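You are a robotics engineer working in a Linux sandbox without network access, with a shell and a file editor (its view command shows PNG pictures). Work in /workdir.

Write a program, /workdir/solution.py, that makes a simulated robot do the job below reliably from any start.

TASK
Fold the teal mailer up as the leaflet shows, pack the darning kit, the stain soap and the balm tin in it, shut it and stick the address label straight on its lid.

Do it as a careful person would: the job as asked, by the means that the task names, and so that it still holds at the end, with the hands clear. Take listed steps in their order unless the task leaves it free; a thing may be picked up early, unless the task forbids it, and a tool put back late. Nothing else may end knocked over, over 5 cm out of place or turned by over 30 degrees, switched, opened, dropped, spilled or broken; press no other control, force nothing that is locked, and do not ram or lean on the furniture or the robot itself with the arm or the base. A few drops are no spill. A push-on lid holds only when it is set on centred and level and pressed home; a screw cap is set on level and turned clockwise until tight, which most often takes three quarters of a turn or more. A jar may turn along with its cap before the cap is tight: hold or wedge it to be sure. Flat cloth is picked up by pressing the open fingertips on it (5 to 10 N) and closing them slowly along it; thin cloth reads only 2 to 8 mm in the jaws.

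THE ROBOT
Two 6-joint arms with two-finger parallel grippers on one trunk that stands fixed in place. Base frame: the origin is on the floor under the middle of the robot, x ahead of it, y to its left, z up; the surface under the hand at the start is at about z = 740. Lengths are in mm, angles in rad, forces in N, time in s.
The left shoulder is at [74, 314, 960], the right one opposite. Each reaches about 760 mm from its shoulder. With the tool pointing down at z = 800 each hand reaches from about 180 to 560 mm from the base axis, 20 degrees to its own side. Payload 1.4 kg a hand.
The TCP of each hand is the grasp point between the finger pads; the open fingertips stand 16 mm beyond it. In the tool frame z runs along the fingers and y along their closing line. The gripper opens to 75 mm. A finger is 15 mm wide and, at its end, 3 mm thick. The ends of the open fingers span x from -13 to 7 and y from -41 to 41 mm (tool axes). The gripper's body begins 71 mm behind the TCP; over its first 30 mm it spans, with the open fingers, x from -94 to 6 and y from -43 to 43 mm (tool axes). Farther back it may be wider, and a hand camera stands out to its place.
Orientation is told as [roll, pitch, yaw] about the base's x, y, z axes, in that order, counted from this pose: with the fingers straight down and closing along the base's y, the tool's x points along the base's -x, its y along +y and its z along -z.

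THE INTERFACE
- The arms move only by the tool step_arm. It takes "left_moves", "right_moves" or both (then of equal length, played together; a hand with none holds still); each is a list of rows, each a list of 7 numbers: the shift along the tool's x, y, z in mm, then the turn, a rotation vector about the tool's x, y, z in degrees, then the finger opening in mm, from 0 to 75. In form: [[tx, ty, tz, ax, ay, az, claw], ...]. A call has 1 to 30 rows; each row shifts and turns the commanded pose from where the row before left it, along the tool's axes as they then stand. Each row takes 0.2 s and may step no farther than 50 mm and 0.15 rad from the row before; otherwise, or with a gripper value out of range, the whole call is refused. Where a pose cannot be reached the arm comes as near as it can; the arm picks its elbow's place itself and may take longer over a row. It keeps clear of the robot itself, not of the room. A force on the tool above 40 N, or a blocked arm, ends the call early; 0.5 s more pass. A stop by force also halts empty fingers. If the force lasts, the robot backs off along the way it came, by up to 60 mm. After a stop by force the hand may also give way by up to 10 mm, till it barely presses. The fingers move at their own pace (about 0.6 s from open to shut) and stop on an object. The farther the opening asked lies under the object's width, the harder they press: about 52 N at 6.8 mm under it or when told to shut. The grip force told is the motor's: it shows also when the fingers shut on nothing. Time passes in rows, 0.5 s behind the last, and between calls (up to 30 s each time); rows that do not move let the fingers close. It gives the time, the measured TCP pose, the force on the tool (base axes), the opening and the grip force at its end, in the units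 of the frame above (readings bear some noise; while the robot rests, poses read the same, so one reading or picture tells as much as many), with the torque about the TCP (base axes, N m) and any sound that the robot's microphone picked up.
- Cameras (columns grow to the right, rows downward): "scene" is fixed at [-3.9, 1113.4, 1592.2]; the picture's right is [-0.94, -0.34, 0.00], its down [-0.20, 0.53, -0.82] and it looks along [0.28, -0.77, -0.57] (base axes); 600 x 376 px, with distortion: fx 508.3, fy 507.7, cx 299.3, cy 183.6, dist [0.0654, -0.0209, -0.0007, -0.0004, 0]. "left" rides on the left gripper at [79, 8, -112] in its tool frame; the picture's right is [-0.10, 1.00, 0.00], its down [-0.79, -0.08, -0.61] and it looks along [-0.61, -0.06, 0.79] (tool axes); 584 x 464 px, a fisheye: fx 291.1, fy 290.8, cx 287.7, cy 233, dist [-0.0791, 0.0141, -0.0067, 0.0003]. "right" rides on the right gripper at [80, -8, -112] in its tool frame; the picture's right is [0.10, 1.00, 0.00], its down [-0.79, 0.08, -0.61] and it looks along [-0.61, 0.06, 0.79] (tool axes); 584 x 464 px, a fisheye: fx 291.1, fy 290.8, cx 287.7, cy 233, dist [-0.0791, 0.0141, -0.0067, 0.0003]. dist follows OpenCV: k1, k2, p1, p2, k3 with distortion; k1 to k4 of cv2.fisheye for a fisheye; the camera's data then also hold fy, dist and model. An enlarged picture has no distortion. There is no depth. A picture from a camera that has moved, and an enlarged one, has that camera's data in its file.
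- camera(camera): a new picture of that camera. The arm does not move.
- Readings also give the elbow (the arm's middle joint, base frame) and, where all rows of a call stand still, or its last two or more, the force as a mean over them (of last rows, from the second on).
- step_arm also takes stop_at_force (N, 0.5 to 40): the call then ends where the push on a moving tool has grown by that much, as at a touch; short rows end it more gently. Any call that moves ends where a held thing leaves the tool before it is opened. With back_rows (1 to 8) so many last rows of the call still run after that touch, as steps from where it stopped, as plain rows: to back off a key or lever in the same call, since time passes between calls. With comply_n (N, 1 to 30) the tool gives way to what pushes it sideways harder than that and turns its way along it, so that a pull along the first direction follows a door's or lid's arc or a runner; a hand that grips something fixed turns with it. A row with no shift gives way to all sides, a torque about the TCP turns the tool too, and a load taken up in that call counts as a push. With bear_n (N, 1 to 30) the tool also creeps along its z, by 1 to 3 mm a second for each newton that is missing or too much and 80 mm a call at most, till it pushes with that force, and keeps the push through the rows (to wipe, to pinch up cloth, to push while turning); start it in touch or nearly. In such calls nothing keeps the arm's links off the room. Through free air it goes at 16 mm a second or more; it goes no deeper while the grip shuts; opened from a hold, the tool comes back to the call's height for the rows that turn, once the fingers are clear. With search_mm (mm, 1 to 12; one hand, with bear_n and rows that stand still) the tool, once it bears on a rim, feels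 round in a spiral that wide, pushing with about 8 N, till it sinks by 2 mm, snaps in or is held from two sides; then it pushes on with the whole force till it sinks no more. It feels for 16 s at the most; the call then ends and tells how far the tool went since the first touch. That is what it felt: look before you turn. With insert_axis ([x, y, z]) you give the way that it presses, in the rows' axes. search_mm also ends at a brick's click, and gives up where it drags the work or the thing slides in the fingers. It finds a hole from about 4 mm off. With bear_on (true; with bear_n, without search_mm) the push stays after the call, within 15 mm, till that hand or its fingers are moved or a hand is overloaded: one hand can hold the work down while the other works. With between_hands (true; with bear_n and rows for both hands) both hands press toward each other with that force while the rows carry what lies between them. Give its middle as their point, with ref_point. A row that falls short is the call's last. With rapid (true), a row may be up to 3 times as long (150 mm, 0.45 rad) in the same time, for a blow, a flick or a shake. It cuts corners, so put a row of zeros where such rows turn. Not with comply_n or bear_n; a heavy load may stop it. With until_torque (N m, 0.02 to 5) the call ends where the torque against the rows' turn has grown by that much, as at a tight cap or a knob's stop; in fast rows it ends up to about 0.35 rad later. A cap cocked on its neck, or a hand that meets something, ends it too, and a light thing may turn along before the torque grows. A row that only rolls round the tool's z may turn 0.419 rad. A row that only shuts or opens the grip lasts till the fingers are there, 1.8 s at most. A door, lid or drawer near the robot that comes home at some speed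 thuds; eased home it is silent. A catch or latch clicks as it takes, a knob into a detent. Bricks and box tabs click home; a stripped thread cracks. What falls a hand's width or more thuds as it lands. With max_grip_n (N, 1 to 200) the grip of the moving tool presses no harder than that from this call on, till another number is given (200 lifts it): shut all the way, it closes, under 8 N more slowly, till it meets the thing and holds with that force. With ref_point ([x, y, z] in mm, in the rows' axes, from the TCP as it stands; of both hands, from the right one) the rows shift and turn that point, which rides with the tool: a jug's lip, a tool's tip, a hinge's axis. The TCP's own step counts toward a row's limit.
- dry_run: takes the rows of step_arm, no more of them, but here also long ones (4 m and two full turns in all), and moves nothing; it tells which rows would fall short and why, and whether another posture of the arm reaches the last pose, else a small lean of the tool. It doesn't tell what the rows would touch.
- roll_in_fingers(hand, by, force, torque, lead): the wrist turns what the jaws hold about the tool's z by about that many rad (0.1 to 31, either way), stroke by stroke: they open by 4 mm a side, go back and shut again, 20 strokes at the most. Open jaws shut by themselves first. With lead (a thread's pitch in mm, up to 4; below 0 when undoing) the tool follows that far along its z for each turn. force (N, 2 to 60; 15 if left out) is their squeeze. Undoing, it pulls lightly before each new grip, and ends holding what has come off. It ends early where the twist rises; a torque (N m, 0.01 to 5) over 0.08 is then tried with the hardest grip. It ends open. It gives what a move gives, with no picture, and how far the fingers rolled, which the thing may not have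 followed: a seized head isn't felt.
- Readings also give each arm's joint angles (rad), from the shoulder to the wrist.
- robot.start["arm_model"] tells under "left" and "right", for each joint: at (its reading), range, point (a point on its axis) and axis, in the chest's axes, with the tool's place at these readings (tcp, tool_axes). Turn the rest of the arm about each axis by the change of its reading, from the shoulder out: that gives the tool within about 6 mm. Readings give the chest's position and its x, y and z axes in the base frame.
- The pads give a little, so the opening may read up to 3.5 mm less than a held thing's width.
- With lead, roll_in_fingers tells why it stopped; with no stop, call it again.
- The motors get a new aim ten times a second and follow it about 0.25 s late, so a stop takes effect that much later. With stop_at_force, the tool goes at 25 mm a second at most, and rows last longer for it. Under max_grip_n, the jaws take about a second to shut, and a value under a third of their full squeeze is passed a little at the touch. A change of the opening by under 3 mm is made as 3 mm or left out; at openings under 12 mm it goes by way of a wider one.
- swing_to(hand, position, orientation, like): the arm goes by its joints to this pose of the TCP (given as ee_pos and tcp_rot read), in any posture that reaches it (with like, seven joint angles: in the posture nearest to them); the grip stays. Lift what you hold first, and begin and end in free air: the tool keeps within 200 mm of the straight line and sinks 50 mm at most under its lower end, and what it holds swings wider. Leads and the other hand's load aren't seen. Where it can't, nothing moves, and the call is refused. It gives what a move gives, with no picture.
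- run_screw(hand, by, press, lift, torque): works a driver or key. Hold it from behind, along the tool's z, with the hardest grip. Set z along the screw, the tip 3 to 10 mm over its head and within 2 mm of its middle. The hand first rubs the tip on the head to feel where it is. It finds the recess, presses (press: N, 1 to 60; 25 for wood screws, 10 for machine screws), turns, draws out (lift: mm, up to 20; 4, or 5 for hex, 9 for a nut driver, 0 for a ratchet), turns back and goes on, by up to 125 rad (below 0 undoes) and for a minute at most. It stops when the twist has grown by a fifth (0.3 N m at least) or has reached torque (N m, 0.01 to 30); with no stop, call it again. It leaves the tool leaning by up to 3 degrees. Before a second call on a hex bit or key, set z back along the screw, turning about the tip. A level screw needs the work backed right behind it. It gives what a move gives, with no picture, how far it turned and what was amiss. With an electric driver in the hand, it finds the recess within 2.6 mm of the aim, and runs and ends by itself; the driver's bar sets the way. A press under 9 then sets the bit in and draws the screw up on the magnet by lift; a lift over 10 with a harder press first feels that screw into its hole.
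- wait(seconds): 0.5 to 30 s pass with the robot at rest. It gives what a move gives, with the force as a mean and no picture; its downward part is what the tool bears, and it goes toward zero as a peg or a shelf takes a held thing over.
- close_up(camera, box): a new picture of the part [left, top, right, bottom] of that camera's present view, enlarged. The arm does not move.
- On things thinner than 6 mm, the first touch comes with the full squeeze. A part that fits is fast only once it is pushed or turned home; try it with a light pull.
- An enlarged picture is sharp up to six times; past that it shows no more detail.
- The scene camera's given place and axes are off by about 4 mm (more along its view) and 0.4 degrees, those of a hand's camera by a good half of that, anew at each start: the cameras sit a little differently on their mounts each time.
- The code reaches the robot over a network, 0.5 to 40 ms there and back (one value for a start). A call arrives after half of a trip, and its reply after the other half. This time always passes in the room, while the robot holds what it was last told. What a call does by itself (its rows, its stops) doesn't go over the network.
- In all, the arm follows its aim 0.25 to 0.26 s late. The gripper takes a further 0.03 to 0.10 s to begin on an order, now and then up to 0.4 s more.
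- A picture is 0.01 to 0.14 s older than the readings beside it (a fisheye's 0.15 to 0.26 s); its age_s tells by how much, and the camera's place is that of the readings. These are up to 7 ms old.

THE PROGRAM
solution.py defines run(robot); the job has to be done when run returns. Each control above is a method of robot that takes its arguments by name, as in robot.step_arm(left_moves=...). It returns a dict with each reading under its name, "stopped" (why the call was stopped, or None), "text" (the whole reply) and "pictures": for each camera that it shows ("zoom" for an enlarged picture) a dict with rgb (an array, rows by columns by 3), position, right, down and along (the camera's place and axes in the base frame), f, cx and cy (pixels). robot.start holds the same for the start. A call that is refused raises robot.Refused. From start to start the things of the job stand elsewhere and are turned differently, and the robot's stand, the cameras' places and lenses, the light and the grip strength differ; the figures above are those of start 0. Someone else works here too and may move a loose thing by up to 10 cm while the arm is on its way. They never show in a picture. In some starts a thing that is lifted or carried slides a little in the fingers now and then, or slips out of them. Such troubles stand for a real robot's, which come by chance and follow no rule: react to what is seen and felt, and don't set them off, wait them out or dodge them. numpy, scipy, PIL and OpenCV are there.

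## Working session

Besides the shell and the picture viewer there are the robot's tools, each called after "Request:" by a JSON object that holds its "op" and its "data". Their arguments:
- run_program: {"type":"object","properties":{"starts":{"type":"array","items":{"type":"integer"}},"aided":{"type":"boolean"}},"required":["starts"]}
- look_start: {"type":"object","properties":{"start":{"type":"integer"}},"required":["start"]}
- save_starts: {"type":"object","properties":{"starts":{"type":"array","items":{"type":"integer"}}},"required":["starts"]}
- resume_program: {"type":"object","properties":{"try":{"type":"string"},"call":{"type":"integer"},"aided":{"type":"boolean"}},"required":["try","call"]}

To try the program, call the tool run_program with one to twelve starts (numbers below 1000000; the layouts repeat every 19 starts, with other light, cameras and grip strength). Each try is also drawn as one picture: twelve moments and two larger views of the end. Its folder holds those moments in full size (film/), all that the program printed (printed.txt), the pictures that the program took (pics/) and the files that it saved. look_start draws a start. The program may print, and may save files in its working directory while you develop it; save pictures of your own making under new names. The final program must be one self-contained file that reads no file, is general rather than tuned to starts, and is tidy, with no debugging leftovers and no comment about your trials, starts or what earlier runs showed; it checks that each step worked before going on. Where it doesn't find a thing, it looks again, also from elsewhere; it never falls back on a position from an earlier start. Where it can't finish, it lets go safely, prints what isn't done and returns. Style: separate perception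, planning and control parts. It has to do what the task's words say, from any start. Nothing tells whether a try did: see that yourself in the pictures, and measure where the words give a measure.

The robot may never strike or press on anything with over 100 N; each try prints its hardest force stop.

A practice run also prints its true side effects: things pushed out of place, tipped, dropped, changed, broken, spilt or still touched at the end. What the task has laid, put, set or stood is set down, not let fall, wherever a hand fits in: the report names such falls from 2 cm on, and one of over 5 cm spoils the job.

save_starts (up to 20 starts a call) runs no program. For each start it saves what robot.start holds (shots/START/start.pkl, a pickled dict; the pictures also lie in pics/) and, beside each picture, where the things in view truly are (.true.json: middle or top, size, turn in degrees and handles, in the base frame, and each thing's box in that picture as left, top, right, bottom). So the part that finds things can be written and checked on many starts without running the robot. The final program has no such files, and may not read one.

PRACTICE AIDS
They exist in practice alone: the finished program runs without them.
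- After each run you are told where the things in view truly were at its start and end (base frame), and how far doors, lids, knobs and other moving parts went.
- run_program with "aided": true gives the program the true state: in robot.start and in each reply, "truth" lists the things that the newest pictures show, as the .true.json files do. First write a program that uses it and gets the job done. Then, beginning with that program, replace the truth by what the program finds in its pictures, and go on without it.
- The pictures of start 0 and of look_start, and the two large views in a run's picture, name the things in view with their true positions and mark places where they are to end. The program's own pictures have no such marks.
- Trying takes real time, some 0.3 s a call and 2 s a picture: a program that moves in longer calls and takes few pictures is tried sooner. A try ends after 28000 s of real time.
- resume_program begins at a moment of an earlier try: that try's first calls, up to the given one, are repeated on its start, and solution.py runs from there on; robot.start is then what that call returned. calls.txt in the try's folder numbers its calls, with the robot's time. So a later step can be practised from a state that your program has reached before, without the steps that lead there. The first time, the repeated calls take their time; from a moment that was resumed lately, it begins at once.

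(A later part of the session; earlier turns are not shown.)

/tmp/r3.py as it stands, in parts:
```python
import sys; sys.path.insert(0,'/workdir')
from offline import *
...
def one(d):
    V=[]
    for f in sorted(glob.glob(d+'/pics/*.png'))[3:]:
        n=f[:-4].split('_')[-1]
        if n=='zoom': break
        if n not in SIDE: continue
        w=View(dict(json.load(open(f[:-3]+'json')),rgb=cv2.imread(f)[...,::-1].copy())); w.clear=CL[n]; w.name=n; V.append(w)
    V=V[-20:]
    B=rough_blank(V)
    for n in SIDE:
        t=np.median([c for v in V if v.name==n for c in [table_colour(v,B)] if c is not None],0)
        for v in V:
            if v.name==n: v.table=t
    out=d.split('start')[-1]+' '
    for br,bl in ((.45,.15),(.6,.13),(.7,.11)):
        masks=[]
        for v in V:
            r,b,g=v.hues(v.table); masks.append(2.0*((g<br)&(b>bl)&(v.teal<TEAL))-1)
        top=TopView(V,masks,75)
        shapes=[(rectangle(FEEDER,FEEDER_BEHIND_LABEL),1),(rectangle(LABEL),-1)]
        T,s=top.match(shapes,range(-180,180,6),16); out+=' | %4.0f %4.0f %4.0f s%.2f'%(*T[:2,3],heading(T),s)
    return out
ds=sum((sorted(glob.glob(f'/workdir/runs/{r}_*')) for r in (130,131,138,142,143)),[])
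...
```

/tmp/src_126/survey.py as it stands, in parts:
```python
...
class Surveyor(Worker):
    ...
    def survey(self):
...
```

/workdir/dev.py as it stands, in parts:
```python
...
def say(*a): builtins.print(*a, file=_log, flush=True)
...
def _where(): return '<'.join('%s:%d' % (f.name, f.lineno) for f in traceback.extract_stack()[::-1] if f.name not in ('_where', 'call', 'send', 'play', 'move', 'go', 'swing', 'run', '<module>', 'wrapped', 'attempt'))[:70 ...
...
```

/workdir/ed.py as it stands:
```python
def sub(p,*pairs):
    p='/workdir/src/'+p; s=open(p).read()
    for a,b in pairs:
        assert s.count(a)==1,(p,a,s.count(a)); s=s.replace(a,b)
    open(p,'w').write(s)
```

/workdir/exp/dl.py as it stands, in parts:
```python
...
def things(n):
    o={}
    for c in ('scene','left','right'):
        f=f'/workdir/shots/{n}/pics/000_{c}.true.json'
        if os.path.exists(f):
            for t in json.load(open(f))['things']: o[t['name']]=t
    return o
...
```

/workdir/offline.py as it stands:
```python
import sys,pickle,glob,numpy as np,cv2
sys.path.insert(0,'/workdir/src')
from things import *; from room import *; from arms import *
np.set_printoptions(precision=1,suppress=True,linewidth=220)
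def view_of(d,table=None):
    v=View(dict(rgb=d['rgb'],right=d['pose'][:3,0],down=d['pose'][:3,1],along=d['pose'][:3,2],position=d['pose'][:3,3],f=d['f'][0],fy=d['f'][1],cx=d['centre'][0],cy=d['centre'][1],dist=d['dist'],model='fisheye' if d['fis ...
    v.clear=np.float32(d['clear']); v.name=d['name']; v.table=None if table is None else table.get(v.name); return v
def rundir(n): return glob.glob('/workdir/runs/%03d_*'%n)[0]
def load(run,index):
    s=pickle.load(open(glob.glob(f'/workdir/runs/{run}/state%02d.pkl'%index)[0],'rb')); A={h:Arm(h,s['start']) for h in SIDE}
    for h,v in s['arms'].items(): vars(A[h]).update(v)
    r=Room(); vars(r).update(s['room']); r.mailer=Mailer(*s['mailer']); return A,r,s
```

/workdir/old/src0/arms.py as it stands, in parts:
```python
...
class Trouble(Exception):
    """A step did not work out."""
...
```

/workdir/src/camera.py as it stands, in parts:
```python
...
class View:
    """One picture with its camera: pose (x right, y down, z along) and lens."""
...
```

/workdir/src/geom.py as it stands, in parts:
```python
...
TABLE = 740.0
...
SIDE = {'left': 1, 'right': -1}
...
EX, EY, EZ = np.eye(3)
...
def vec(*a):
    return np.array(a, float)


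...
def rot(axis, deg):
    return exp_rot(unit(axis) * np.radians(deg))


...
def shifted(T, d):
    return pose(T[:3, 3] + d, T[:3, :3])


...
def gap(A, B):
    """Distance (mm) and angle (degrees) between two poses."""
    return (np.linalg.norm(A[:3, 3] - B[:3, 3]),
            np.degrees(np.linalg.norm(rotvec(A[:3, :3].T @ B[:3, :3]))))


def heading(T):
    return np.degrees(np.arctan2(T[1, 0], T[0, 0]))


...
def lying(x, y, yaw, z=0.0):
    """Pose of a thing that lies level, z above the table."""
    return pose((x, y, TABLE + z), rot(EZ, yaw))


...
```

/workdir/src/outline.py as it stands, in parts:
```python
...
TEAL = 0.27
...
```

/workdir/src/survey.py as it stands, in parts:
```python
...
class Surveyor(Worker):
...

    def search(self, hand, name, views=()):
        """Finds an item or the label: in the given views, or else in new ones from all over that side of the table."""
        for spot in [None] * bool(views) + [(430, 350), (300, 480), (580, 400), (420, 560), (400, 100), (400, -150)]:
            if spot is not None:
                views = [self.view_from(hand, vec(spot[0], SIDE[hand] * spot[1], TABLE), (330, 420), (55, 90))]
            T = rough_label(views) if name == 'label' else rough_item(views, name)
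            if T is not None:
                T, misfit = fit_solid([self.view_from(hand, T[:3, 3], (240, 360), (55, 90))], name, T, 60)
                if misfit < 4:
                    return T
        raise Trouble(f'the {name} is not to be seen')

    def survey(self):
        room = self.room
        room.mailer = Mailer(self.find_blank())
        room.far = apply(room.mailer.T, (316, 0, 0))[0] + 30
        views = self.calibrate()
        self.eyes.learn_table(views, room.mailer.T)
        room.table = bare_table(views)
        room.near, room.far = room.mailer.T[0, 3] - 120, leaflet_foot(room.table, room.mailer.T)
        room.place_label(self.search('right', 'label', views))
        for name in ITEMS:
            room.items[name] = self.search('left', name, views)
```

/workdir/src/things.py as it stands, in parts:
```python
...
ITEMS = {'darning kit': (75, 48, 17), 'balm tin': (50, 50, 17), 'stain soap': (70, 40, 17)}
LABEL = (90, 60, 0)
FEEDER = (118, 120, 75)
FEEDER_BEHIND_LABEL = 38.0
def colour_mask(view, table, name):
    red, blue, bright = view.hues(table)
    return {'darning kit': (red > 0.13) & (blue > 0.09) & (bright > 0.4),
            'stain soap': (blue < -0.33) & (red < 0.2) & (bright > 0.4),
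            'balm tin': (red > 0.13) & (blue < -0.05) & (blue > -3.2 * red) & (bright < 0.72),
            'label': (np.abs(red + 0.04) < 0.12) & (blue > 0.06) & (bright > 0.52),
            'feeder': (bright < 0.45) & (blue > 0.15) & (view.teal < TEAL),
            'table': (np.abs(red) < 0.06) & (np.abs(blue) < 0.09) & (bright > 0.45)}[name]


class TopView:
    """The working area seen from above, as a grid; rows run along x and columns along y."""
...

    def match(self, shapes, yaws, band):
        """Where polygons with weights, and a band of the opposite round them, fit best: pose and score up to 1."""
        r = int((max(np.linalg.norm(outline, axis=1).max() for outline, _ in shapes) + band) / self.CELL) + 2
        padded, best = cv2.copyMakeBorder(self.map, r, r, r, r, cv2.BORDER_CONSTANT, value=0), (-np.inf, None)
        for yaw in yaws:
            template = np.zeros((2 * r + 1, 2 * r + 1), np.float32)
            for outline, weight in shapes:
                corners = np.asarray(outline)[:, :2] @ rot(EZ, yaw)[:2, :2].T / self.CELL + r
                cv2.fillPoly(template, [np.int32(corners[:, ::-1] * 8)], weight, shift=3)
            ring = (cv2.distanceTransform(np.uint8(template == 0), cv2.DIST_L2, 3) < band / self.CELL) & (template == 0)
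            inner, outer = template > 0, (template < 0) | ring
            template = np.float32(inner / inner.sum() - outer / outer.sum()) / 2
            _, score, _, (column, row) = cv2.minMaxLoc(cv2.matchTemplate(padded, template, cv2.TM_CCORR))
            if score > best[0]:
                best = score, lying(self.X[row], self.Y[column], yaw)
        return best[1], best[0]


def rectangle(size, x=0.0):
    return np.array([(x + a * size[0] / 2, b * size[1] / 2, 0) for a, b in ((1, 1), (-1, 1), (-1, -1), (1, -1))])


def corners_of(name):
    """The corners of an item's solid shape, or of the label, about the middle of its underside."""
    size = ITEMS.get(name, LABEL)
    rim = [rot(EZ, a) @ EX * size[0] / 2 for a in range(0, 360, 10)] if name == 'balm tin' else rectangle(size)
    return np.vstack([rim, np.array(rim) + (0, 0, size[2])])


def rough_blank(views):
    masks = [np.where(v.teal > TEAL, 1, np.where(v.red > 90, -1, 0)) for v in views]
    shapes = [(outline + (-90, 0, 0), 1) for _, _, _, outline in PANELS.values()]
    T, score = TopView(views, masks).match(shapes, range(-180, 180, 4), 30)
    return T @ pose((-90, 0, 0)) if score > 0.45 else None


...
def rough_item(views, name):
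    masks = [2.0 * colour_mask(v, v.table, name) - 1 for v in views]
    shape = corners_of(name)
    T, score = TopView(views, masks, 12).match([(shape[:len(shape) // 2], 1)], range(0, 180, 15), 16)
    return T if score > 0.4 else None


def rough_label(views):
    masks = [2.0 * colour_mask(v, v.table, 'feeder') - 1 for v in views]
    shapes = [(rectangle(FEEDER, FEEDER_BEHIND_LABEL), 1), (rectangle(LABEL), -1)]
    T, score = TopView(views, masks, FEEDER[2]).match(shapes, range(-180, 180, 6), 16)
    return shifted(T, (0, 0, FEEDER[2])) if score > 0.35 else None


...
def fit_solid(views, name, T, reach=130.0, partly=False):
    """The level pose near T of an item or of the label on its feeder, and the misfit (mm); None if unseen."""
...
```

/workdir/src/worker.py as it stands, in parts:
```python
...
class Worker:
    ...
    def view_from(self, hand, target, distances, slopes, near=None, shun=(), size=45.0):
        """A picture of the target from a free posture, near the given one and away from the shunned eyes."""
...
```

```bash
cd /workdir && cat > /tmp/e3.py <<'EOF'
import sys; sys.path.insert(0,'/workdir')
from ed import sub
s=open('/workdir/src/things.py').read()
a=s.index('    def match(self'); b=s.index('def rectangle')
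sub('things.py',(s[a:b],'''    def match(self, shapes, yaw, band):
        """For each cell, how well polygons with weights, and a band of the opposite round them, fit there: up to 1."""
        r = int((max(np.linalg.norm(outline, axis=1).max() for outline, _ in shapes) + band) / self.CELL) + 2
        template = np.zeros((2 * r + 1, 2 * r + 1), np.float32)
        for outline, weight in shapes:
            corners = np.asarray(outline)[:, :2] @ rot(EZ, yaw)[:2, :2].T / self.CELL + r
            cv2.fillPoly(template, [np.int32(corners[:, ::-1] * 8)], weight, shift=3)
        ring = (cv2.distanceTransform(np.uint8(template == 0), cv2.DIST_L2, 3) < band / self.CELL) & (template == 0)
        inner, outer = template > 0, (template < 0) | ring
        padded = cv2.copyMakeBorder(self.map, r, r, r, r, cv2.BORDER_CONSTANT, value=0)
        return cv2.matchTemplate(padded, np.float32(inner / inner.sum() - outer / outer.sum()) / 2, cv2.TM_CCORR)


def best_place(scores, yaws):
    """The pose on the table with the highest score, and that score; scores(yaw) gives a top view's grid of them."""
    on_table = np.uint8(np.outer((TopView.X > 150) & (TopView.X < 820), np.ones_like(TopView.Y)))
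    peaks = [(cv2.minMaxLoc(scores(yaw), on_table), yaw) for yaw in yaws]
    (_, score, _, (column, row)), yaw = max(peaks, key=lambda peak: peak[0][1])
    return lying(TopView.X[row], TopView.Y[column], yaw), score


def colour_map(views, name, z):
    return TopView(views, [2.0 * colour_mask(v, v.table, name) - 1 for v in views], z)


'''),
('''    masks = [np.where(v.teal > TEAL, 1, np.where(v.red > 90, -1, 0)) for v in views]
''','''    top = TopView(views, [np.where(v.teal > TEAL, 1, np.where(v.red > 90, -1, 0)) for v in views])
'''),
('''    T, score = TopView(views, masks).match(shapes, range(-180, 180, 4), 30)
''','''    T, score = best_place(lambda yaw: top.match(shapes, yaw, 30), range(-180, 180, 4))
'''),
('''    masks = [2.0 * colour_mask(v, v.table, name) - 1 for v in views]
    shape = corners_of(name)
    T, score = TopView(views, masks, 12).match([(shape[:len(shape) // 2], 1)], range(0, 180, 15), 16)
''','''    top, shape = colour_map(views, name, 12), corners_of(name)
    T, score = best_place(lambda yaw: top.match([(shape[:len(shape) // 2], 1)], yaw, 16), range(0, 180, 15))
'''),
('''    masks = [2.0 * colour_mask(v, v.table, 'feeder') - 1 for v in views]
    shapes = [(rectangle(FEEDER, FEEDER_BEHIND_LABEL), 1), (rectangle(LABEL), -1)]
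    T, score = TopView(views, masks, FEEDER[2]).match(shapes, range(-180, 180, 6), 16)
    return shifted(T, (0, 0, FEEDER[2])) if score > 0.35 else None
''','''    """Where a white label lies on a dark feeder."""
    dark, white = (colour_map(views, name, FEEDER[2]) for name in ('feeder', 'label'))
    feeder, label = [(rectangle(FEEDER, FEEDER_BEHIND_LABEL), 1), (rectangle(LABEL), -1)], [(rectangle(LABEL), 1)]
    T, score = best_place(lambda yaw: dark.match(feeder, yaw, 16).clip(0) * white.match(label, yaw, 16).clip(0),
                          range(-180, 180, 6))
    return shifted(T, (0, 0, FEEDER[2])) if score > 0.08 else None
'''),
("(bright < 0.45) & (blue > 0.15) & (view.teal < TEAL)","(bright < 0.65) & (blue > 0.11) & (view.teal < TEAL)"),
)
EOF
python3 /tmp/e3.py; grep -n "\.match(\|'feeder'" src/*.py dev.py | cut -c1-140; python3 - <<'EOF'
s=open('/tmp/r3.py').read()
a=s.index("    for br,bl in"); b=s.index("    return out")
s=s[:a]+'''    import things
    bp=things.best_place
    def spy(*a):
        T,sc=bp(*a); spy.r=(T,sc); return T,sc
    things.best_place=spy
    rough_label(V); T,sc=spy.r; out+=' | %4.0f %4.0f %4.0f s%.2f'%(*T[:2,3],heading(T),sc)
    fs=sorted(glob.glob(d+'/pics/*_right.png')); z=sorted(glob.glob(d+'/pics/*_zoom.png'))[0]
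    f=[f for f in fs if f>z][0]
    w=View(dict(json.load(open(f[:-3]+'json')),rgb=cv2.imread(f)[...,::-1].copy())); w.clear=CL['right']; w.table=V[-1].table
    rough_label([w]); T,sc=spy.r; out+=' | single %4.0f %4.0f %4.0f s%.2f'%(*T[:2,3],heading(T),sc)
    for n in ITEMS:
        rough_item(V,n); T,sc=spy.r; out+=' | %4.0f %4.0f s%.2f'%(*T[:2,3],sc)
    things.best_place=bp
'''+s[b:]
open('/tmp/r4.py','w').write(s)
EOF
time python3 /tmp/r4.py
```

```text
src/things.py:21:            'feeder': (bright < 0.65) & (blue > 0.11) & (view.teal < TEAL),
src/things.py:79:    T, score = best_place(lambda yaw: top.match(shapes, yaw, 30), range(-180, 180, 4))
src/things.py:94:    T, score = best_place(lambda yaw: top.match([(shape[:len(shape) // 2], 1)], yaw, 16), range(0, 180, 15))
src/things.py:100:    dark, white = (colour_map(views, name, FEEDER[2]) for name in ('feeder', 'label'))
src/things.py:102:    T, score = best_place(lambda yaw: dark.match(feeder, yaw, 16).clip(0) * white.match(label, yaw, 16).clip(0),
100  |  440 -344  -12 s0.18 | single  424 -348   -6 s0.59 |  252  420 s0.44 |  568  152 s0.49 |  444  244 s0.59
101  |  464 -432    0 s0.05 | single  456 -420  -24 s0.58 |  576  332 s0.40 |  152 -276 s0.42 |  352  280 s0.45
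102  |  544 -208  -12 s0.15 | single  524 -224  -24 s0.53 |  304  708 s0.26 |  544  696 s0.27 |  420  400 s0.35
103  |  424 -316   60 s0.10 | single  452 -364   24 s0.59 |  348  340 s0.33 |  732  648 s0.42 |  532  360 s0.26
104  |  428 -332   42 s0.15 | single  428 -352    0 s0.58 |  412  372 s0.42 |  568  740 s0.38 |  628  280 s0.42
105  |  420 -392   96 s0.10 | single  420 -388   -6 s0.61 |  436  328 s0.33 |  676  628 s0.46 |  272  424 s0.30
106  |  344 -356    6 s0.12 | single  360 -388  -18 s0.71 |  332  620 s0.30 |  152 -476 s0.24 |  412  388 s0.34
107  |  496 -428   12 s0.10 | single  496 -428    0 s0.73 |  592  332 s0.41 |  408  624 s0.37 |  436  308 s0.49
108  |  484 -368  -30 s0.27 | single  480 -376  -30 s0.65 |  224  348 s0.50 |  196  640 s0.45 |  240  212 s0.53
109  |  152 -516  -96 s0.07 | single  352 -488  -30 s0.38 |  328  300 s0.36 |  520  260 s0.30 |  468  436 s0.39
110  |  372 -432   30 s0.15 | single  344 -400  -24 s0.51 |  364  332 s0.33 |  500  608 s0.36 |  488  188 s0.36
111  |  512 -192   42 s0.08 | single  556 -208    6 s0.64 |  404  500 s0.51 |  296  516 s0.45 |  660  264 s0.36
112  |  448 -320  120 s0.18 | single  432 -320   36 s0.65 |  812 -448 s0.24 |  372  740 s0.43 |  340  336 s0.33
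113  |  320 -380   42 s0.09 | single  300 -428   12 s0.66 |  340  436 s0.32 |  648  716 s0.33 |  704 -600 s0.26
114  |  384 -392   18 s0.30 | single  384 -384    6 s0.62 |  512  248 s0.45 |  264  660 s0.37 |  556  336 s0.32
115  |  208 -260  -96 s0.09 | single  580 -344  -36 s0.29 |  228  496 s0.26 |  656  732 s0.34 |  228  492 s0.27
116  |  396 -456  -18 s0.26 | single  428 -472  -24 s0.68 |  444  372 s0.35 |  332  304 s0.37 |  628  220 s0.47
117  |  448 -416   18 s0.30 | single  460 -416    6 s0.63 |  428  184 s0.57 |  736  604 s0.30 |  264  272 s0.47
118  |  564 -284   96 s0.17 | single  544 -260   24 s0.55 |  564  364 s0.38 |  336  672 s0.40 |  424  420 s0.53
119  |  436 -344   -6 s0.19 | single  424 -352   -6 s0.60 |  260  424 s0.44 |  568  156 s0.49 |  448  248 s0.59
120  |  472 -440  -18 s0.37 | single  452 -428  -24 s0.66 |  572  332 s0.35 |  616  692 s0.36 |  356  280 s0.47
121  |  544 -208  -12 s0.12 | single  528 -228  -24 s0.56 |  452  668 s0.26 |  752  756 s0.31 |  420  412 s0.50
122  |  424 -308   72 s0.08 | single  456 -360   24 s0.62 |  348  340 s0.31 |  732  700 s0.34 |  532  360 s0.26
123  |  436 -352    0 s0.12 | single  424 -352    0 s0.59 |  416  368 s0.49 |  768  676 s0.35 |  632  280 s0.42
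124  |  432 -384    6 s0.10 | single  420 -388   -6 s0.59 |  420  300 s0.35 |  684  612 s0.39 |  336  356 s0.66
125  |  348 -360    6 s0.12 | single  748   -8  -96 s0.08 |  332  624 s0.31 |  320  624 s0.23 |  404  388 s0.32
126  |  512 -428   -6 s0.08 | single  496 -428    0 s0.68 |  592  320 s0.30 |  608  200 s0.27 |  428  308 s0.46
127  |  480 -372  -30 s0.32 | single  484 -376  -30 s0.65 |  228  348 s0.54 |  204  644 s0.52 |  240  212 s0.54
128  |  252 -528  -72 s0.06 | single  368 -492  -30 s0.64 |  292  248 s0.45 |  516  252 s0.25 |  456  408 s0.35
129  |  376 -436   42 s0.15 | single  344 -396  -24 s0.50 |  364  332 s0.31 |  772  672 s0.41 |  492  188 s0.36
130  |  520 -184   42 s0.09 | single  552 -204    6 s0.65 |  408  500 s0.61 |  300  512 s0.62 |  664  268 s0.41
131  |  420 -340   36 s0.17 | single  432 -320   36 s0.68 |  708 -556 s0.26 |  308  720 s0.49 |  344  320 s0.44
real	1m10.106s
user	2m3.239s
sys	0m10.014s
```

```bash
cd /workdir && cat > /tmp/e4.py <<'EOF'
import sys; sys.path.insert(0,'/workdir')
from ed import sub
s=open('/workdir/src/survey.py').read()
a=s.index('    def search(self'); b=s.index('    def survey')
sub('survey.py',(s[a:b],'''    def confirm(self, hand, name, views):
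        """The pose of an item or the label that shows in the views and in a closer one as well; else None."""
        guess = rough_place(views, name)
        if guess is None:
            return None
        views = [self.view_from(hand, guess[:3, 3], (240, 360), (55, 90))]
        T = rough_place(views, name)
        if T is None or gap(T, guess)[0] > 100:
            return None
        T, misfit = fit_solid(views, name, T, 60)
        return T if misfit < 4 else None

    def search(self, hand, name, views=()):
        """Finds an item or the label: in the given views, or else in new ones from all over that side of the table."""
        for spot in [None] * bool(views) + [(430, 350), (300, 480), (580, 400), (420, 560), (400, 100), (400, -150)]:
            try:
                if spot is not None:
                    views = [self.view_from(hand, vec(spot[0], SIDE[hand] * spot[1], TABLE), (330, 420), (55, 90))]
                T = self.confirm(hand, name, views)
            except Trouble:
                continue
            if T is not None:
                return T
        raise Trouble(f'the {name} is not to be seen')

'''))
sub('things.py',("if score > 0.08 else None\n","if score > 0.1 else None\n\n\ndef rough_place(views, name):\n    return rough_label(views) if name == 'label' else rough_item(views, name)\n"))
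EOF
python3 /tmp/e4.py; cat > /tmp/x.py <<'EOF'
_bp = best_place
def best_place(*a):
    T, s = _bp(*a); say('  rough', T[:2, 3].round(), round(heading(T)), '%.2f' % s, _where()[:30]); return T, s
EOF
python3 build.py dev; grep -n "class Trouble" -A3 src/*.py; grep -n "raise Trouble" src/arms.py src/worker.py src/packing.py src/closing.py src/labelling.py; cat src/job.py
```

```text
2920 lines
src/geom.py:12:class Trouble(Exception):
src/geom.py-13-    """A step did not work out."""
src/geom.py-14-
src/geom.py-15-
src/arms.py:144:                        raise Trouble(f'the {h} hand cannot reach {np.round(way.T[:3, 3])}')
src/worker.py:40:                raise Trouble(f'the {hand} hand cannot reach {np.round(goal[:3, 3])}')
src/worker.py:97:        raise Trouble(f'the {hand} hand finds no place to look from')
src/worker.py:119:        raise Trouble('the mailer does not look as it should')
src/worker.py:131:        raise Trouble('the mailer does not stay where it is')
src/packing.py:52:        raise Trouble(f'the {name} cannot be picked up')
src/packing.py:93:            raise Trouble(f'the {name} is out of reach')
src/packing.py:110:        raise Trouble(f'the {name} cannot be moved aside')
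src/packing.py:169:        raise Trouble(f'the {name} cannot be packed')
src/closing.py:37:        raise Trouble(f'the {name} cannot be creased')
src/closing.py:60:        raise Trouble(f'the {name} cannot be folded')
src/closing.py:104:            raise Trouble('the tuck flap has not gone into the box')
src/labelling.py:66:            raise Trouble('the label cannot be picked up')
src/labelling.py:98:            raise Trouble('the label does not lie straight on the lid')
from functools import partial
from packing import *
from closing import *
from labelling import *


class Job(Packer, Closer, Labeller):
    def side(self, hand):
        return [partial(step, hand) for step in (self.fold_ears, self.raise_flap, self.roll_wall, self.lock_wall)]

    def parts(self):
        """The parts of the job in their order, each with its steps."""
        return {'finding the things': [self.survey, self.make_room],
                'raising the back wall': [self.drag_blank, self.grip_lid, self.crease_back_wall],
                'raising the front wall': [self.raise_front_wall],
                'folding the left wall': self.side('left'),
                'folding the right wall': [self.change_hands, *self.side('right')],
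                'packing the three items': [self.pack],
                'shutting the lid': [self.crease_tuck, self.fold_wings, self.shut_lid],
                'sticking the label on': [self.stick_label, self.smooth_label]}

    def withdraw(self, hand):
        """Lets go of the mailer and draws the hand out of it."""
        arm = self.mover[hand]
        self.mover.go(hand, Way(arm.pose, push=NO_PUSH), speed=60, rest=1, max_grip_n=200)
        if self.router(hand).clearance(arm.command_q[None])[0] < 20:
            self.back_off(hand, min(arm.width + 25, 75), 70)

    def let_go(self):
        """Puts down what is carried and takes the hands clear, as far as that can be done."""
        for action in (self.put_back, *(partial(step, hand) for hand in SIDE for step in (self.withdraw, self.rest))):
            try:
                action()
            except (Trouble, self.mover.robot.Refused) as trouble:
                print(f'While letting go: {trouble}.')


def run(robot):
    job = Job(robot)
    to_do = job.parts()
    try:
        for part, steps in list(to_do.items()):
            for step in steps:
                step()
            del to_do[part]
    except (Trouble, robot.Refused) as trouble:
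        print(f'Stopped: {trouble}. Not done: {", ".join(to_do)}.')
        job.let_go()
    else:
        print('The mailer is folded, packed, shut and labelled.')
```

Request:
{"op": "run_program", "data": {"starts": [125,101,109,115,122,128], "aided": true}}

```text
start 125: the program ran to its end; ended at 90 s after 54 calls; force stops 0; side effects: none; picture: runs/145_start125/film.png
truly, at the start (base frame, mm): teal mailer middle [428.0, -69.0, 741.0], turned -76.0 degrees; darning kit middle [644.0, 237.0, 748.0], turned -69.0 degrees; teal mailer inside top [432.0, -68.0, 743.0], turned -76.0 degrees; stain soap middle [404.0, 330.0, 748.0], turned 71.0 degrees; balm tin middle [552.0, 347.0, 748.0], turned -132.0 degrees; address label middle [348.0, -375.0, 815.0], turned -108.0 degrees; teal mailer front wall middle [333.0, -93.0, 741.0], turned to 0.0 degrees (shut 90.0, open 0.0); teal mailer right front ear middle [366.0, -217.0, 741.0], turned to -0.0 degrees (shut 90.0, open 0.0); teal mailer left front ear middle [303.0, 32.0, 741.0], turned to -0.0 degrees (shut 90.0, open 0.0); teal mailer right outer wall middle [462.0, -202.0, 741.0], turned to 0.0 degrees (shut 90.0, open 0.0); teal mailer right wall top middle [471.0, -238.0, 741.0], turned to 0.0 degrees (shut 90.0, open 0.0); teal mailer left outer wall middle [394.0, 65.0, 741.0], turned to 0.0 degrees (shut 90.0, open 0.0); teal mailer left inner wall middle [376.0, 137.0, 741.0], turned to 0.0 degrees (shut 90.0, open 0.0); teal mailer right inner wall middle [480.0, -274.0, 741.0], turned to 0.0 degrees (shut 90.0, open 0.0); teal mailer back wall middle [523.0, -45.0, 741.0], turned to -0.0 degrees (shut 90.0, open 0.0); teal mailer left wall top middle [385.0, 101.0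, 741.0], turned to 0.0 degrees (shut 90.0, open 0.0)
truly, at the end (base frame, mm): teal mailer middle [428.0, -69.0, 741.0], turned -76.0 degrees; darning kit middle [644.0, 237.0, 748.0], turned -69.0 degrees; teal mailer inside top [432.0, -68.0, 743.0], turned -76.0 degrees; stain soap middle [404.0, 330.0, 748.0], turned 71.0 degrees; balm tin middle [552.0, 347.0, 748.0], turned -132.0 degrees; address label middle [348.0, -375.0, 815.0], turned -108.0 degrees; label feeder middle [384.0, -387.0, 777.0], turned -108.0 degrees; teal mailer left inner wall middle [376.0, 137.0, 741.0], turned to 0.0 degrees (shut 90.0, open 0.0); teal mailer left wall top middle [385.0, 101.0, 741.0], turned to 0.0 degrees (shut 90.0, open 0.0); teal mailer right front ear middle [366.0, -217.0, 741.0], turned to -0.0 degrees (shut 90.0, open 0.0); teal mailer right inner wall middle [480.0, -274.0, 741.0], turned to 0.0 degrees (shut 90.0, open 0.0); teal mailer left outer wall middle [394.0, 65.0, 741.0], turned to 0.0 degrees (shut 90.0, open 0.0); teal mailer left back ear middle [490.0, 80.0, 741.0], turned to 0.0 degrees (shut 90.0, open 0.0); teal mailer right wall top middle [471.0, -238.0, 741.0], turned to 0.0 degrees (shut 90.0, open 0.0); teal mailer right outer wall middle [462.0, -202.0, 741.0], turned to 0.0 degrees (shut 90.0, open 0.0); teal mailer left lid wing middle [589.0, 93.0, 741.0], turned to 0.0 degrees (shut 90.0, open 0.0)
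truly, parts that move: teal mailer front wall turns from 90 (shut) to 0 (open) degrees: 0 at the start, 0 to 0 on the way, 0 at the end; teal mailer right front ear turns from 90 (shut) to 0 (open) degrees: -0 at the start, -0 to -0 on the way, -0 at the end; teal mailer left front ear turns from 90 (shut) to 0 (open) degrees: -0 at the start, -0 to -0 on the way, -0 at the end; teal mailer right outer wall turns from 90 (shut) to 0 (open) degrees: 0 at the start, 0 to 0 on the way, 0 at the end; teal mailer right wall top turns from 90 (shut) to 0 (open) degrees: 0 at the start, 0 to 0 on the way, 0 at the end; teal mailer left outer wall turns from 90 (shut) to 0 (open) degrees: 0 at the start, 0 to 0 on the way, 0 at the end; teal mailer left inner wall turns from 90 (shut) to 0 (open) degrees: 0 at the start, 0 to 0 on the way, 0 at the end; teal mailer right inner wall turns from 90 (shut) to 0 (open) degrees: 0 at the start, 0 to 0 on the way, 0 at the end

start 101: the program ran to its end; ended at 85 s after 54 calls; force stops 0; side effects: none; picture: runs/145_start101/film.png
truly, at the start (base frame, mm): teal mailer middle [407.0, 39.0, 741.0], turned -109.0 degrees; darning kit middle [587.0, 355.0, 748.0], turned -155.0 degrees; teal mailer inside top [411.0, 38.0, 743.0], turned -109.0 degrees; stain soap middle [350.0, 295.0, 748.0], turned 171.0 degrees; balm tin middle [472.0, 412.0, 748.0], turned 39.0 degrees; address label middle [462.0, -426.0, 815.0], turned -117.0 degrees; label feeder middle [496.0, -443.0, 777.0], turned -117.0 degrees; teal mailer right inner wall middle [337.0, -161.0, 741.0], turned to 0.0 degrees (shut 90.0, open 0.0); teal mailer right wall top middle [350.0, -126.0, 741.0], turned to 0.0 degrees (shut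 90.0, open 0.0); teal mailer right outer wall middle [362.0, -91.0, 741.0], turned to 0.0 degrees (shut 90.0, open 0.0); teal mailer right back ear middle [456.0, -115.0, 741.0], turned to 0.0 degrees (shut 90.0, open 0.0); teal mailer right front ear middle [274.0, -51.0, 741.0], turned to -0.0 degrees (shut 90.0, open 0.0); teal mailer left front ear middle [359.0, 192.0, 741.0], turned to -0.0 degrees (shut 90.0, open 0.0); teal mailer right lid wing middle [553.0, -137.0, 741.0], turned to 0.0 degrees (shut 90.0, open 0.0); teal mailer left inner wall middle [478.0, 239.0, 741.0], turned to 0.0 degrees (shut 90.0, open 0.0)
truly, at the end (base frame, mm): teal mailer middle [407.0, 39.0, 741.0], turned -109.0 degrees; darning kit middle [587.0, 355.0, 748.0], turned -155.0 degrees; teal mailer inside top [411.0, 38.0, 743.0], turned -109.0 degrees; stain soap middle [350.0, 295.0, 748.0], turned 171.0 degrees; balm tin middle [472.0, 412.0, 748.0], turned 39.0 degrees; address label middle [462.0, -426.0, 815.0], turned -117.0 degrees; teal mailer left inner wall middle [478.0, 239.0, 741.0], turned to 0.0 degrees (shut 90.0, open 0.0); teal mailer left front ear middle [359.0, 192.0, 741.0], turned to -0.0 degrees (shut 90.0, open 0.0); teal mailer left wall top middle [465.0, 204.0, 741.0], turned to 0.0 degrees (shut 90.0, open 0.0); teal mailer left outer wall middle [453.0, 169.0, 741.0], turned to 0.0 degrees (shut 90.0, open 0.0); label feeder middle [496.0, -443.0, 777.0], turned -117.0 degrees; teal mailer left back ear middle [541.0, 128.0, 741.0], turned to 0.0 degrees (shut 90.0, open 0.0); teal mailer front wall middle [315.0, 71.0, 741.0], turned to 0.0 degrees (shut 90.0, open 0.0); teal mailer back wall middle [500.0, 6.0, 741.0], turned to -0.0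 degrees (shut 90.0, open 0.0); teal mailer left lid wing middle [631.0, 85.0, 741.0], turned to 0.0 degrees (shut 90.0, open 0.0); teal mailer right inner wall middle [337.0, -161.0, 741.0], turned to 0.0 degrees (shut 90.0, open 0.0)
truly, parts that move: teal mailer right inner wall turns from 90 (shut) to 0 (open) degrees: 0 at the start, 0 to 0 on the way, 0 at the end; teal mailer right wall top turns from 90 (shut) to 0 (open) degrees: 0 at the start, 0 to 0 on the way, 0 at the end; teal mailer right outer wall turns from 90 (shut) to 0 (open) degrees: 0 at the start, 0 to 0 on the way, 0 at the end; teal mailer right back ear turns from 90 (shut) to 0 (open) degrees: 0 at the start, 0 to 0 on the way, 0 at the end; teal mailer right front ear turns from 90 (shut) to 0 (open) degrees: -0 at the start, -0 to -0 on the way, -0 at the end; teal mailer left front ear turns from 90 (shut) to 0 (open) degrees: -0 at the start, -0 to -0 on the way, -0 at the end; teal mailer right lid wing turns from 90 (shut) to 0 (open) degrees: 0 at the start, 0 to 0 on the way, 0 at the end; teal mailer left inner wall turns from 90 (shut) to 0 (open) degrees: 0 at the start, 0 to 0 on the way, 0 at the end

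start 109: the program ran to its end; ended at 91 s after 54 calls; force stops 0; side effects: none; picture: runs/145_start109/film.png
truly, at the start (base frame, mm): teal mailer middle [366.0, -116.0, 741.0], turned -62.0 degrees; darning kit middle [303.0, 264.0, 748.0], turned -96.0 degrees; teal mailer inside top [370.0, -115.0, 743.0], turned -62.0 degrees; stain soap middle [410.0, 381.0, 748.0], turned -126.0 degrees; balm tin middle [480.0, 233.0, 748.0], turned 23.0 degrees; address label middle [358.0, -486.0, 815.0], turned -115.0 degrees; teal mailer front wall middle [280.0, -162.0, 741.0], turned to 0.0 degrees (shut 90.0, open 0.0); teal mailer left front ear middle [221.0, -47.0, 741.0], turned to -0.0 degrees (shut 90.0, open 0.0); teal mailer right front ear middle [340.0, -275.0, 741.0], turned to -0.0 degrees (shut 90.0, open 0.0); teal mailer left outer wall middle [303.0, 5.0, 741.0], turned to 0.0 degrees (shut 90.0, open 0.0); teal mailer right outer wall middle [430.0, -238.0, 741.0], turned to 0.0 degrees (shut 90.0, open 0.0); teal mailer back wall middle [453.0, -71.0, 741.0], turned to -0.0 degrees (shut 90.0, open 0.0); teal mailer left wall top middle [285.0, 39.0, 741.0], turned to 0.0 degrees (shut 90.0, open 0.0); teal mailer right wall top middle [448.0, -271.0, 741.0], turned to 0.0 degrees (shut 90.0, open 0.0); teal mailer left back ear middle [393.0, 42.0, 741.0], turned to 0.0 degrees (shut 90.0, open 0.0); teal mailer right back ear middle [512.0, -186.0, 741.0], turned to 0.0 degrees (shut 90.0, open 0.0)
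truly, at the end (base frame, mm): teal mailer middle [366.0, -116.0, 741.0], turned -62.0 degrees; darning kit middle [303.0, 264.0, 748.0], turned -96.0 degrees; teal mailer inside top [370.0, -115.0, 743.0], turned -62.0 degrees; stain soap middle [410.0, 381.0, 748.0], turned -126.0 degrees; balm tin middle [480.0, 233.0, 748.0], turned 23.0 degrees; address label middle [358.0, -486.0, 815.0], turned -115.0 degrees; label feeder middle [392.0, -502.0, 777.0], turned -115.0 degrees; teal mailer right front ear middle [340.0, -275.0, 741.0], turned to -0.0 degrees (shut 90.0, open 0.0); teal mailer right inner wall middle [465.0, -304.0, 741.0], turned to 0.0 degrees (shut 90.0, open 0.0); teal mailer right wall top middle [448.0, -271.0, 741.0], turned to 0.0 degrees (shut 90.0, open 0.0); teal mailer right outer wall middle [430.0, -238.0, 741.0], turned to 0.0 degrees (shut 90.0, open 0.0); teal mailer left lid wing middle [485.0, 78.0, 741.0], turned to 0.0 degrees (shut 90.0, open 0.0); teal mailer left back ear middle [393.0, 42.0, 741.0], turned to 0.0 degrees (shut 90.0, open 0.0); teal mailer front wall middle [280.0, -162.0, 741.0], turned to 0.0 degrees (shut 90.0, open 0.0); teal mailer left outer wall middle [303.0, 5.0, 741.0], turned to 0.0 degrees (shut 90.0, open 0.0); teal mailer right back ear middle [512.0, -186.0, 741.0], turned to 0.0 degrees (shut 90.0, open 0.0)
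truly, parts that move: teal mailer front wall turns from 90 (shut) to 0 (open) degrees: 0 at the start, 0 to 0 on the way, 0 at the end; teal mailer left front ear turns from 90 (shut) to 0 (open) degrees: -0 at the start, -0 to -0 on the way, -0 at the end; teal mailer right front ear turns from 90 (shut) to 0 (open) degrees: -0 at the start, -0 to -0 on the way, -0 at the end; teal mailer left outer wall turns from 90 (shut) to 0 (open) degrees: 0 at the start, 0 to 0 on the way, 0 at the end; teal mailer right outer wall turns from 90 (shut) to 0 (open) degrees: 0 at the start, 0 to 0 on the way, 0 at the end; teal mailer back wall turns from 90 (shut) to 0 (open) degrees: -0 at the start, -0 to -0 on the way, -0 at the end; teal mailer left wall top turns from 90 (shut) to 0 (open) degrees: 0 at the start, 0 to 0 on the way, 0 at the end; teal mailer right wall top turns from 90 (shut) to 0 (open) degrees: 0 at the start, 0 to 0 on the way, 0 at the end

start 115: the program ran to its end; ended at 97 s after 54 calls; force stops 0; side effects: none; picture: runs/145_start115/film.png
truly, at the start (base frame, mm): teal mailer middle [378.0, 95.0, 741.0], turned -81.0 degrees; darning kit middle [455.0, 364.0, 748.0], turned -66.0 degrees; teal mailer inside top [382.0, 96.0, 743.0], turned -81.0 degrees; stain soap middle [536.0, 467.0, 748.0], turned 139.0 degrees; balm tin middle [682.0, 312.0, 748.0], turned -135.0 degrees; address label middle [549.0, -341.0, 815.0], turned -128.0 degrees; teal mailer right front ear middle [303.0, -47.0, 741.0], turned to -0.0 degrees (shut 90.0, open 0.0); teal mailer front wall middle [282.0, 80.0, 741.0], turned to 0.0 degrees (shut 90.0, open 0.0); teal mailer right outer wall middle [400.0, -40.0, 741.0], turned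 to 0.0 degrees (shut 90.0, open 0.0); teal mailer right wall top middle [405.0, -77.0, 741.0], turned to 0.0 degrees (shut 90.0, open 0.0); teal mailer right inner wall middle [411.0, -114.0, 741.0], turned to 0.0 degrees (shut 90.0, open 0.0); teal mailer right back ear middle [494.0, -17.0, 741.0], turned to 0.0 degrees (shut 90.0, open 0.0); teal mailer left front ear middle [263.0, 208.0, 741.0], turned to -0.0 degrees (shut 90.0, open 0.0); teal mailer back wall middle [475.0, 111.0, 741.0], turned to -0.0 degrees (shut 90.0, open 0.0); teal mailer left outer wall middle [357.0, 231.0, 741.0], turned to 0.0 degrees (shut 90.0, open 0.0); teal mailer left wall top middle [351.0, 268.0, 741.0], turned to 0.0 degrees (shut 90.0, open 0.0)
truly, at the end (base frame, mm): teal mailer middle [378.0, 95.0, 741.0], turned -81.0 degrees; darning kit middle [455.0, 364.0, 748.0], turned -66.0 degrees; teal mailer inside top [382.0, 96.0, 743.0], turned -81.0 degrees; stain soap middle [536.0, 467.0, 748.0], turned 139.0 degrees; balm tin middle [682.0, 312.0, 748.0], turned -135.0 degrees; address label middle [549.0, -341.0, 815.0], turned -128.0 degrees; label feeder middle [579.0, -364.0, 777.0], turned -128.0 degrees; teal mailer left lid wing middle [553.0, 242.0, 741.0], turned to 0.0 degrees (shut 90.0, open 0.0); teal mailer left back ear middle [454.0, 238.0, 741.0], turned to 0.0 degrees (shut 90.0, open 0.0); teal mailer left inner wall middle [345.0, 305.0, 741.0], turned to 0.0 degrees (shut 90.0, open 0.0); teal mailer left wall top middle [351.0, 268.0, 741.0], turned to 0.0 degrees (shut 90.0, open 0.0); teal mailer left outer wall middle [357.0, 231.0, 741.0], turned to 0.0 degrees (shut 90.0, open 0.0); teal mailer right inner wall middle [411.0, -114.0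, 741.0], turned to 0.0 degrees (shut 90.0, open 0.0); teal mailer lid middle [570.0, 126.0, 741.0], turned to -0.0 degrees (shut 90.0, open 0.0); teal mailer back wall middle [475.0, 111.0, 741.0], turned to -0.0 degrees (shut 90.0, open 0.0); teal mailer tuck flap middle [662.0, 140.0, 741.0], turned to -0.0 degrees (shut 90.0, open 0.0)
truly, parts that move: teal mailer right front ear turns from 90 (shut) to 0 (open) degrees: -0 at the start, -0 to -0 on the way, -0 at the end; teal mailer front wall turns from 90 (shut) to 0 (open) degrees: 0 at the start, 0 to 0 on the way, 0 at the end; teal mailer right outer wall turns from 90 (shut) to 0 (open) degrees: 0 at the start, 0 to 0 on the way, 0 at the end; teal mailer right wall top turns from 90 (shut) to 0 (open) degrees: 0 at the start, 0 to 0 on the way, 0 at the end; teal mailer right inner wall turns from 90 (shut) to 0 (open) degrees: 0 at the start, 0 to 0 on the way, 0 at the end; teal mailer right back ear turns from 90 (shut) to 0 (open) degrees: 0 at the start, 0 to 0 on the way, 0 at the end; teal mailer left front ear turns from 90 (shut) to 0 (open) degrees: -0 at the start, -0 to -0 on the way, -0 at the end; teal mailer back wall turns from 90 (shut) to 0 (open) degrees: -0 at the start, -0 to -0 on the way, -0 at the end

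start 122: the program ran to its end; ended at 91 s after 54 calls; force stops 0; side effects: none; picture: runs/145_start122/film.png
truly, at the start (base frame, mm): teal mailer middle [375.0, 11.0, 741.0], turned -107.0 degrees; darning kit middle [364.0, 318.0, 748.0], turned -55.0 degrees; teal mailer inside top [379.0, 10.0, 743.0], turned -107.0 degrees; stain soap middle [547.0, 312.0, 748.0], turned -142.0 degrees; balm tin middle [652.0, 316.0, 748.0], turned 17.0 degrees; address label middle [439.0, -367.0, 815.0], turned -68.0 degrees; teal mailer right outer wall middle [334.0, -121.0, 741.0], turned to 0.0 degrees (shut 90.0, open 0.0); teal mailer right wall top middle [324.0, -157.0, 741.0], turned to 0.0 degrees (shut 90.0, open 0.0); teal mailer right front ear middle [245.0, -84.0, 741.0], turned to -0.0 degrees (shut 90.0, open 0.0); teal mailer right inner wall middle [313.0, -192.0, 741.0], turned to 0.0 degrees (shut 90.0, open 0.0); teal mailer left front ear middle [320.0, 162.0, 741.0], turned to -0.0 degrees (shut 90.0, open 0.0); teal mailer right back ear middle [429.0, -141.0, 741.0], turned to 0.0 degrees (shut 90.0, open 0.0); teal mailer front wall middle [281.0, 39.0, 741.0], turned to 0.0 degrees (shut 90.0, open 0.0); teal mailer left wall top middle [426.0, 178.0, 741.0], turned to 0.0 degrees (shut 90.0, open 0.0); teal mailer left inner wall middle [437.0, 213.0, 741.0], turned to 0.0 degrees (shut 90.0, open 0.0); teal mailer back wall middle [469.0, -18.0, 741.0], turned to -0.0 degrees (shut 90.0, open 0.0)
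truly, at the end (base frame, mm): teal mailer middle [375.0, 11.0, 741.0], turned -107.0 degrees; darning kit middle [364.0, 318.0, 748.0], turned -55.0 degrees; teal mailer inside top [379.0, 10.0, 743.0], turned -107.0 degrees; stain soap middle [547.0, 312.0, 748.0], turned -142.0 degrees; balm tin middle [652.0, 316.0, 748.0], turned 17.0 degrees; address label middle [439.0, -367.0, 815.0], turned -68.0 degrees; teal mailer left inner wall middle [437.0, 213.0, 741.0], turned to 0.0 degrees (shut 90.0, open 0.0); teal mailer left wall top middle [426.0, 178.0, 741.0], turned to 0.0 degrees (shut 90.0, open 0.0); label feeder middle [474.0, -353.0, 777.0], turned -68.0 degrees; teal mailer left outer wall middle [415.0, 142.0, 741.0], turned to 0.0 degrees (shut 90.0, open 0.0); teal mailer left back ear middle [505.0, 105.0, 741.0], turned to 0.0 degrees (shut 90.0, open 0.0); teal mailer left front ear middle [320.0, 162.0, 741.0], turned to -0.0 degrees (shut 90.0, open 0.0); teal mailer right inner wall middle [313.0, -192.0, 741.0], turned to 0.0 degrees (shut 90.0, open 0.0); teal mailer right wall top middle [324.0, -157.0, 741.0], turned to 0.0 degrees (shut 90.0, open 0.0); teal mailer left lid wing middle [596.0, 66.0, 741.0], turned to 0.0 degrees (shut 90.0, open 0.0); teal mailer right back ear middle [429.0, -141.0, 741.0], turned to 0.0 degrees (shut 90.0, open 0.0)
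truly, parts that move: teal mailer right outer wall turns from 90 (shut) to 0 (open) degrees: 0 at the start, 0 to 0 on the way, 0 at the end; teal mailer right wall top turns from 90 (shut) to 0 (open) degrees: 0 at the start, 0 to 0 on the way, 0 at the end; teal mailer right front ear turns from 90 (shut) to 0 (open) degrees: -0 at the start, -0 to -0 on the way, -0 at the end; teal mailer right inner wall turns from 90 (shut) to 0 (open) degrees: 0 at the start, 0 to 0 on the way, 0 at the end; teal mailer left front ear turns from 90 (shut) to 0 (open) degrees: -0 at the start, -0 to -0 on the way, -0 at the end; teal mailer right back ear turns from 90 (shut) to 0 (open) degrees: 0 at the start, 0 to 0 on the way, 0 at the end; teal mailer front wall turns from 90 (shut) to 0 (open) degrees: 0 at the start, 0 to 0 on the way, 0 at the end; teal mailer left wall top turns from 90 (shut) to 0 (open) degrees: 0 at the start, 0 to 0 on the way, 0 at the end

start 128: the program ran to its end; ended at 83 s after 54 calls; force stops 0; side effects: none; picture: runs/145_start128/film.png
truly, at the start (base frame, mm): teal mailer middle [366.0, -116.0, 741.0], turned -62.0 degrees; darning kit middle [303.0, 264.0, 748.0], turned -96.0 degrees; teal mailer inside top [370.0, -115.0, 743.0], turned -62.0 degrees; stain soap middle [410.0, 381.0, 748.0], turned -126.0 degrees; balm tin middle [480.0, 233.0, 748.0], turned 23.0 degrees; address label middle [358.0, -486.0, 815.0], turned -115.0 degrees; teal mailer left back ear middle [393.0, 42.0, 741.0], turned to 0.0 degrees (shut 90.0, open 0.0); teal mailer left inner wall middle [268.0, 71.0, 741.0], turned to 0.0 degrees (shut 90.0, open 0.0); teal mailer left front ear middle [221.0, -47.0, 741.0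], turned to -0.0 degrees (shut 90.0, open 0.0); teal mailer left wall top middle [285.0, 39.0, 741.0], turned to 0.0 degrees (shut 90.0, open 0.0); teal mailer front wall middle [280.0, -162.0, 741.0], turned to 0.0 degrees (shut 90.0, open 0.0); teal mailer left lid wing middle [485.0, 78.0, 741.0], turned to 0.0 degrees (shut 90.0, open 0.0); teal mailer left outer wall middle [303.0, 5.0, 741.0], turned to 0.0 degrees (shut 90.0, open 0.0); teal mailer back wall middle [453.0, -71.0, 741.0], turned to -0.0 degrees (shut 90.0, open 0.0); teal mailer right front ear middle [340.0, -275.0, 741.0], turned to -0.0 degrees (shut 90.0, open 0.0); teal mailer right outer wall middle [430.0, -238.0, 741.0], turned to 0.0 degrees (shut 90.0, open 0.0)
truly, at the end (base frame, mm): teal mailer middle [366.0, -116.0, 741.0], turned -62.0 degrees; darning kit middle [303.0, 264.0, 748.0], turned -96.0 degrees; teal mailer inside top [370.0, -115.0, 743.0], turned -62.0 degrees; stain soap middle [410.0, 381.0, 748.0], turned -126.0 degrees; balm tin middle [480.0, 233.0, 748.0], turned 23.0 degrees; address label middle [358.0, -486.0, 815.0], turned -115.0 degrees; label feeder middle [392.0, -502.0, 777.0], turned -115.0 degrees; teal mailer right front ear middle [340.0, -275.0, 741.0], turned to -0.0 degrees (shut 90.0, open 0.0); teal mailer right inner wall middle [465.0, -304.0, 741.0], turned to 0.0 degrees (shut 90.0, open 0.0); teal mailer right wall top middle [448.0, -271.0, 741.0], turned to 0.0 degrees (shut 90.0, open 0.0); teal mailer right outer wall middle [430.0, -238.0, 741.0], turned to 0.0 degrees (shut 90.0, open 0.0); teal mailer left lid wing middle [485.0, 78.0, 741.0], turned to 0.0 degrees (shut 90.0, open 0.0); teal mailer left inner wall middle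 [268.0, 71.0, 741.0], turned to 0.0 degrees (shut 90.0, open 0.0); teal mailer left back ear middle [393.0, 42.0, 741.0], turned to 0.0 degrees (shut 90.0, open 0.0); teal mailer front wall middle [280.0, -162.0, 741.0], turned to 0.0 degrees (shut 90.0, open 0.0); teal mailer left outer wall middle [303.0, 5.0, 741.0], turned to 0.0 degrees (shut 90.0, open 0.0)
truly, parts that move: teal mailer left back ear turns from 90 (shut) to 0 (open) degrees: 0 at the start, 0 to 0 on the way, 0 at the end; teal mailer left inner wall turns from 90 (shut) to 0 (open) degrees: 0 at the start, 0 to 0 on the way, 0 at the end; teal mailer left front ear turns from 90 (shut) to 0 (open) degrees: -0 at the start, -0 to -0 on the way, -0 at the end; teal mailer left wall top turns from 90 (shut) to 0 (open) degrees: 0 at the start, 0 to 0 on the way, 0 at the end; teal mailer front wall turns from 90 (shut) to 0 (open) degrees: 0 at the start, 0 to 0 on the way, 0 at the end; teal mailer left lid wing turns from 90 (shut) to 0 (open) degrees: 0 at the start, 0 to 0 on the way, 0 at the end; teal mailer left outer wall turns from 90 (shut) to 0 (open) degrees: 0 at the start, 0 to 0 on the way, 0 at the end; teal mailer back wall turns from 90 (shut) to 0 (open) degrees: -0 at the start, -0 to -0 on the way, -0 at the end
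```

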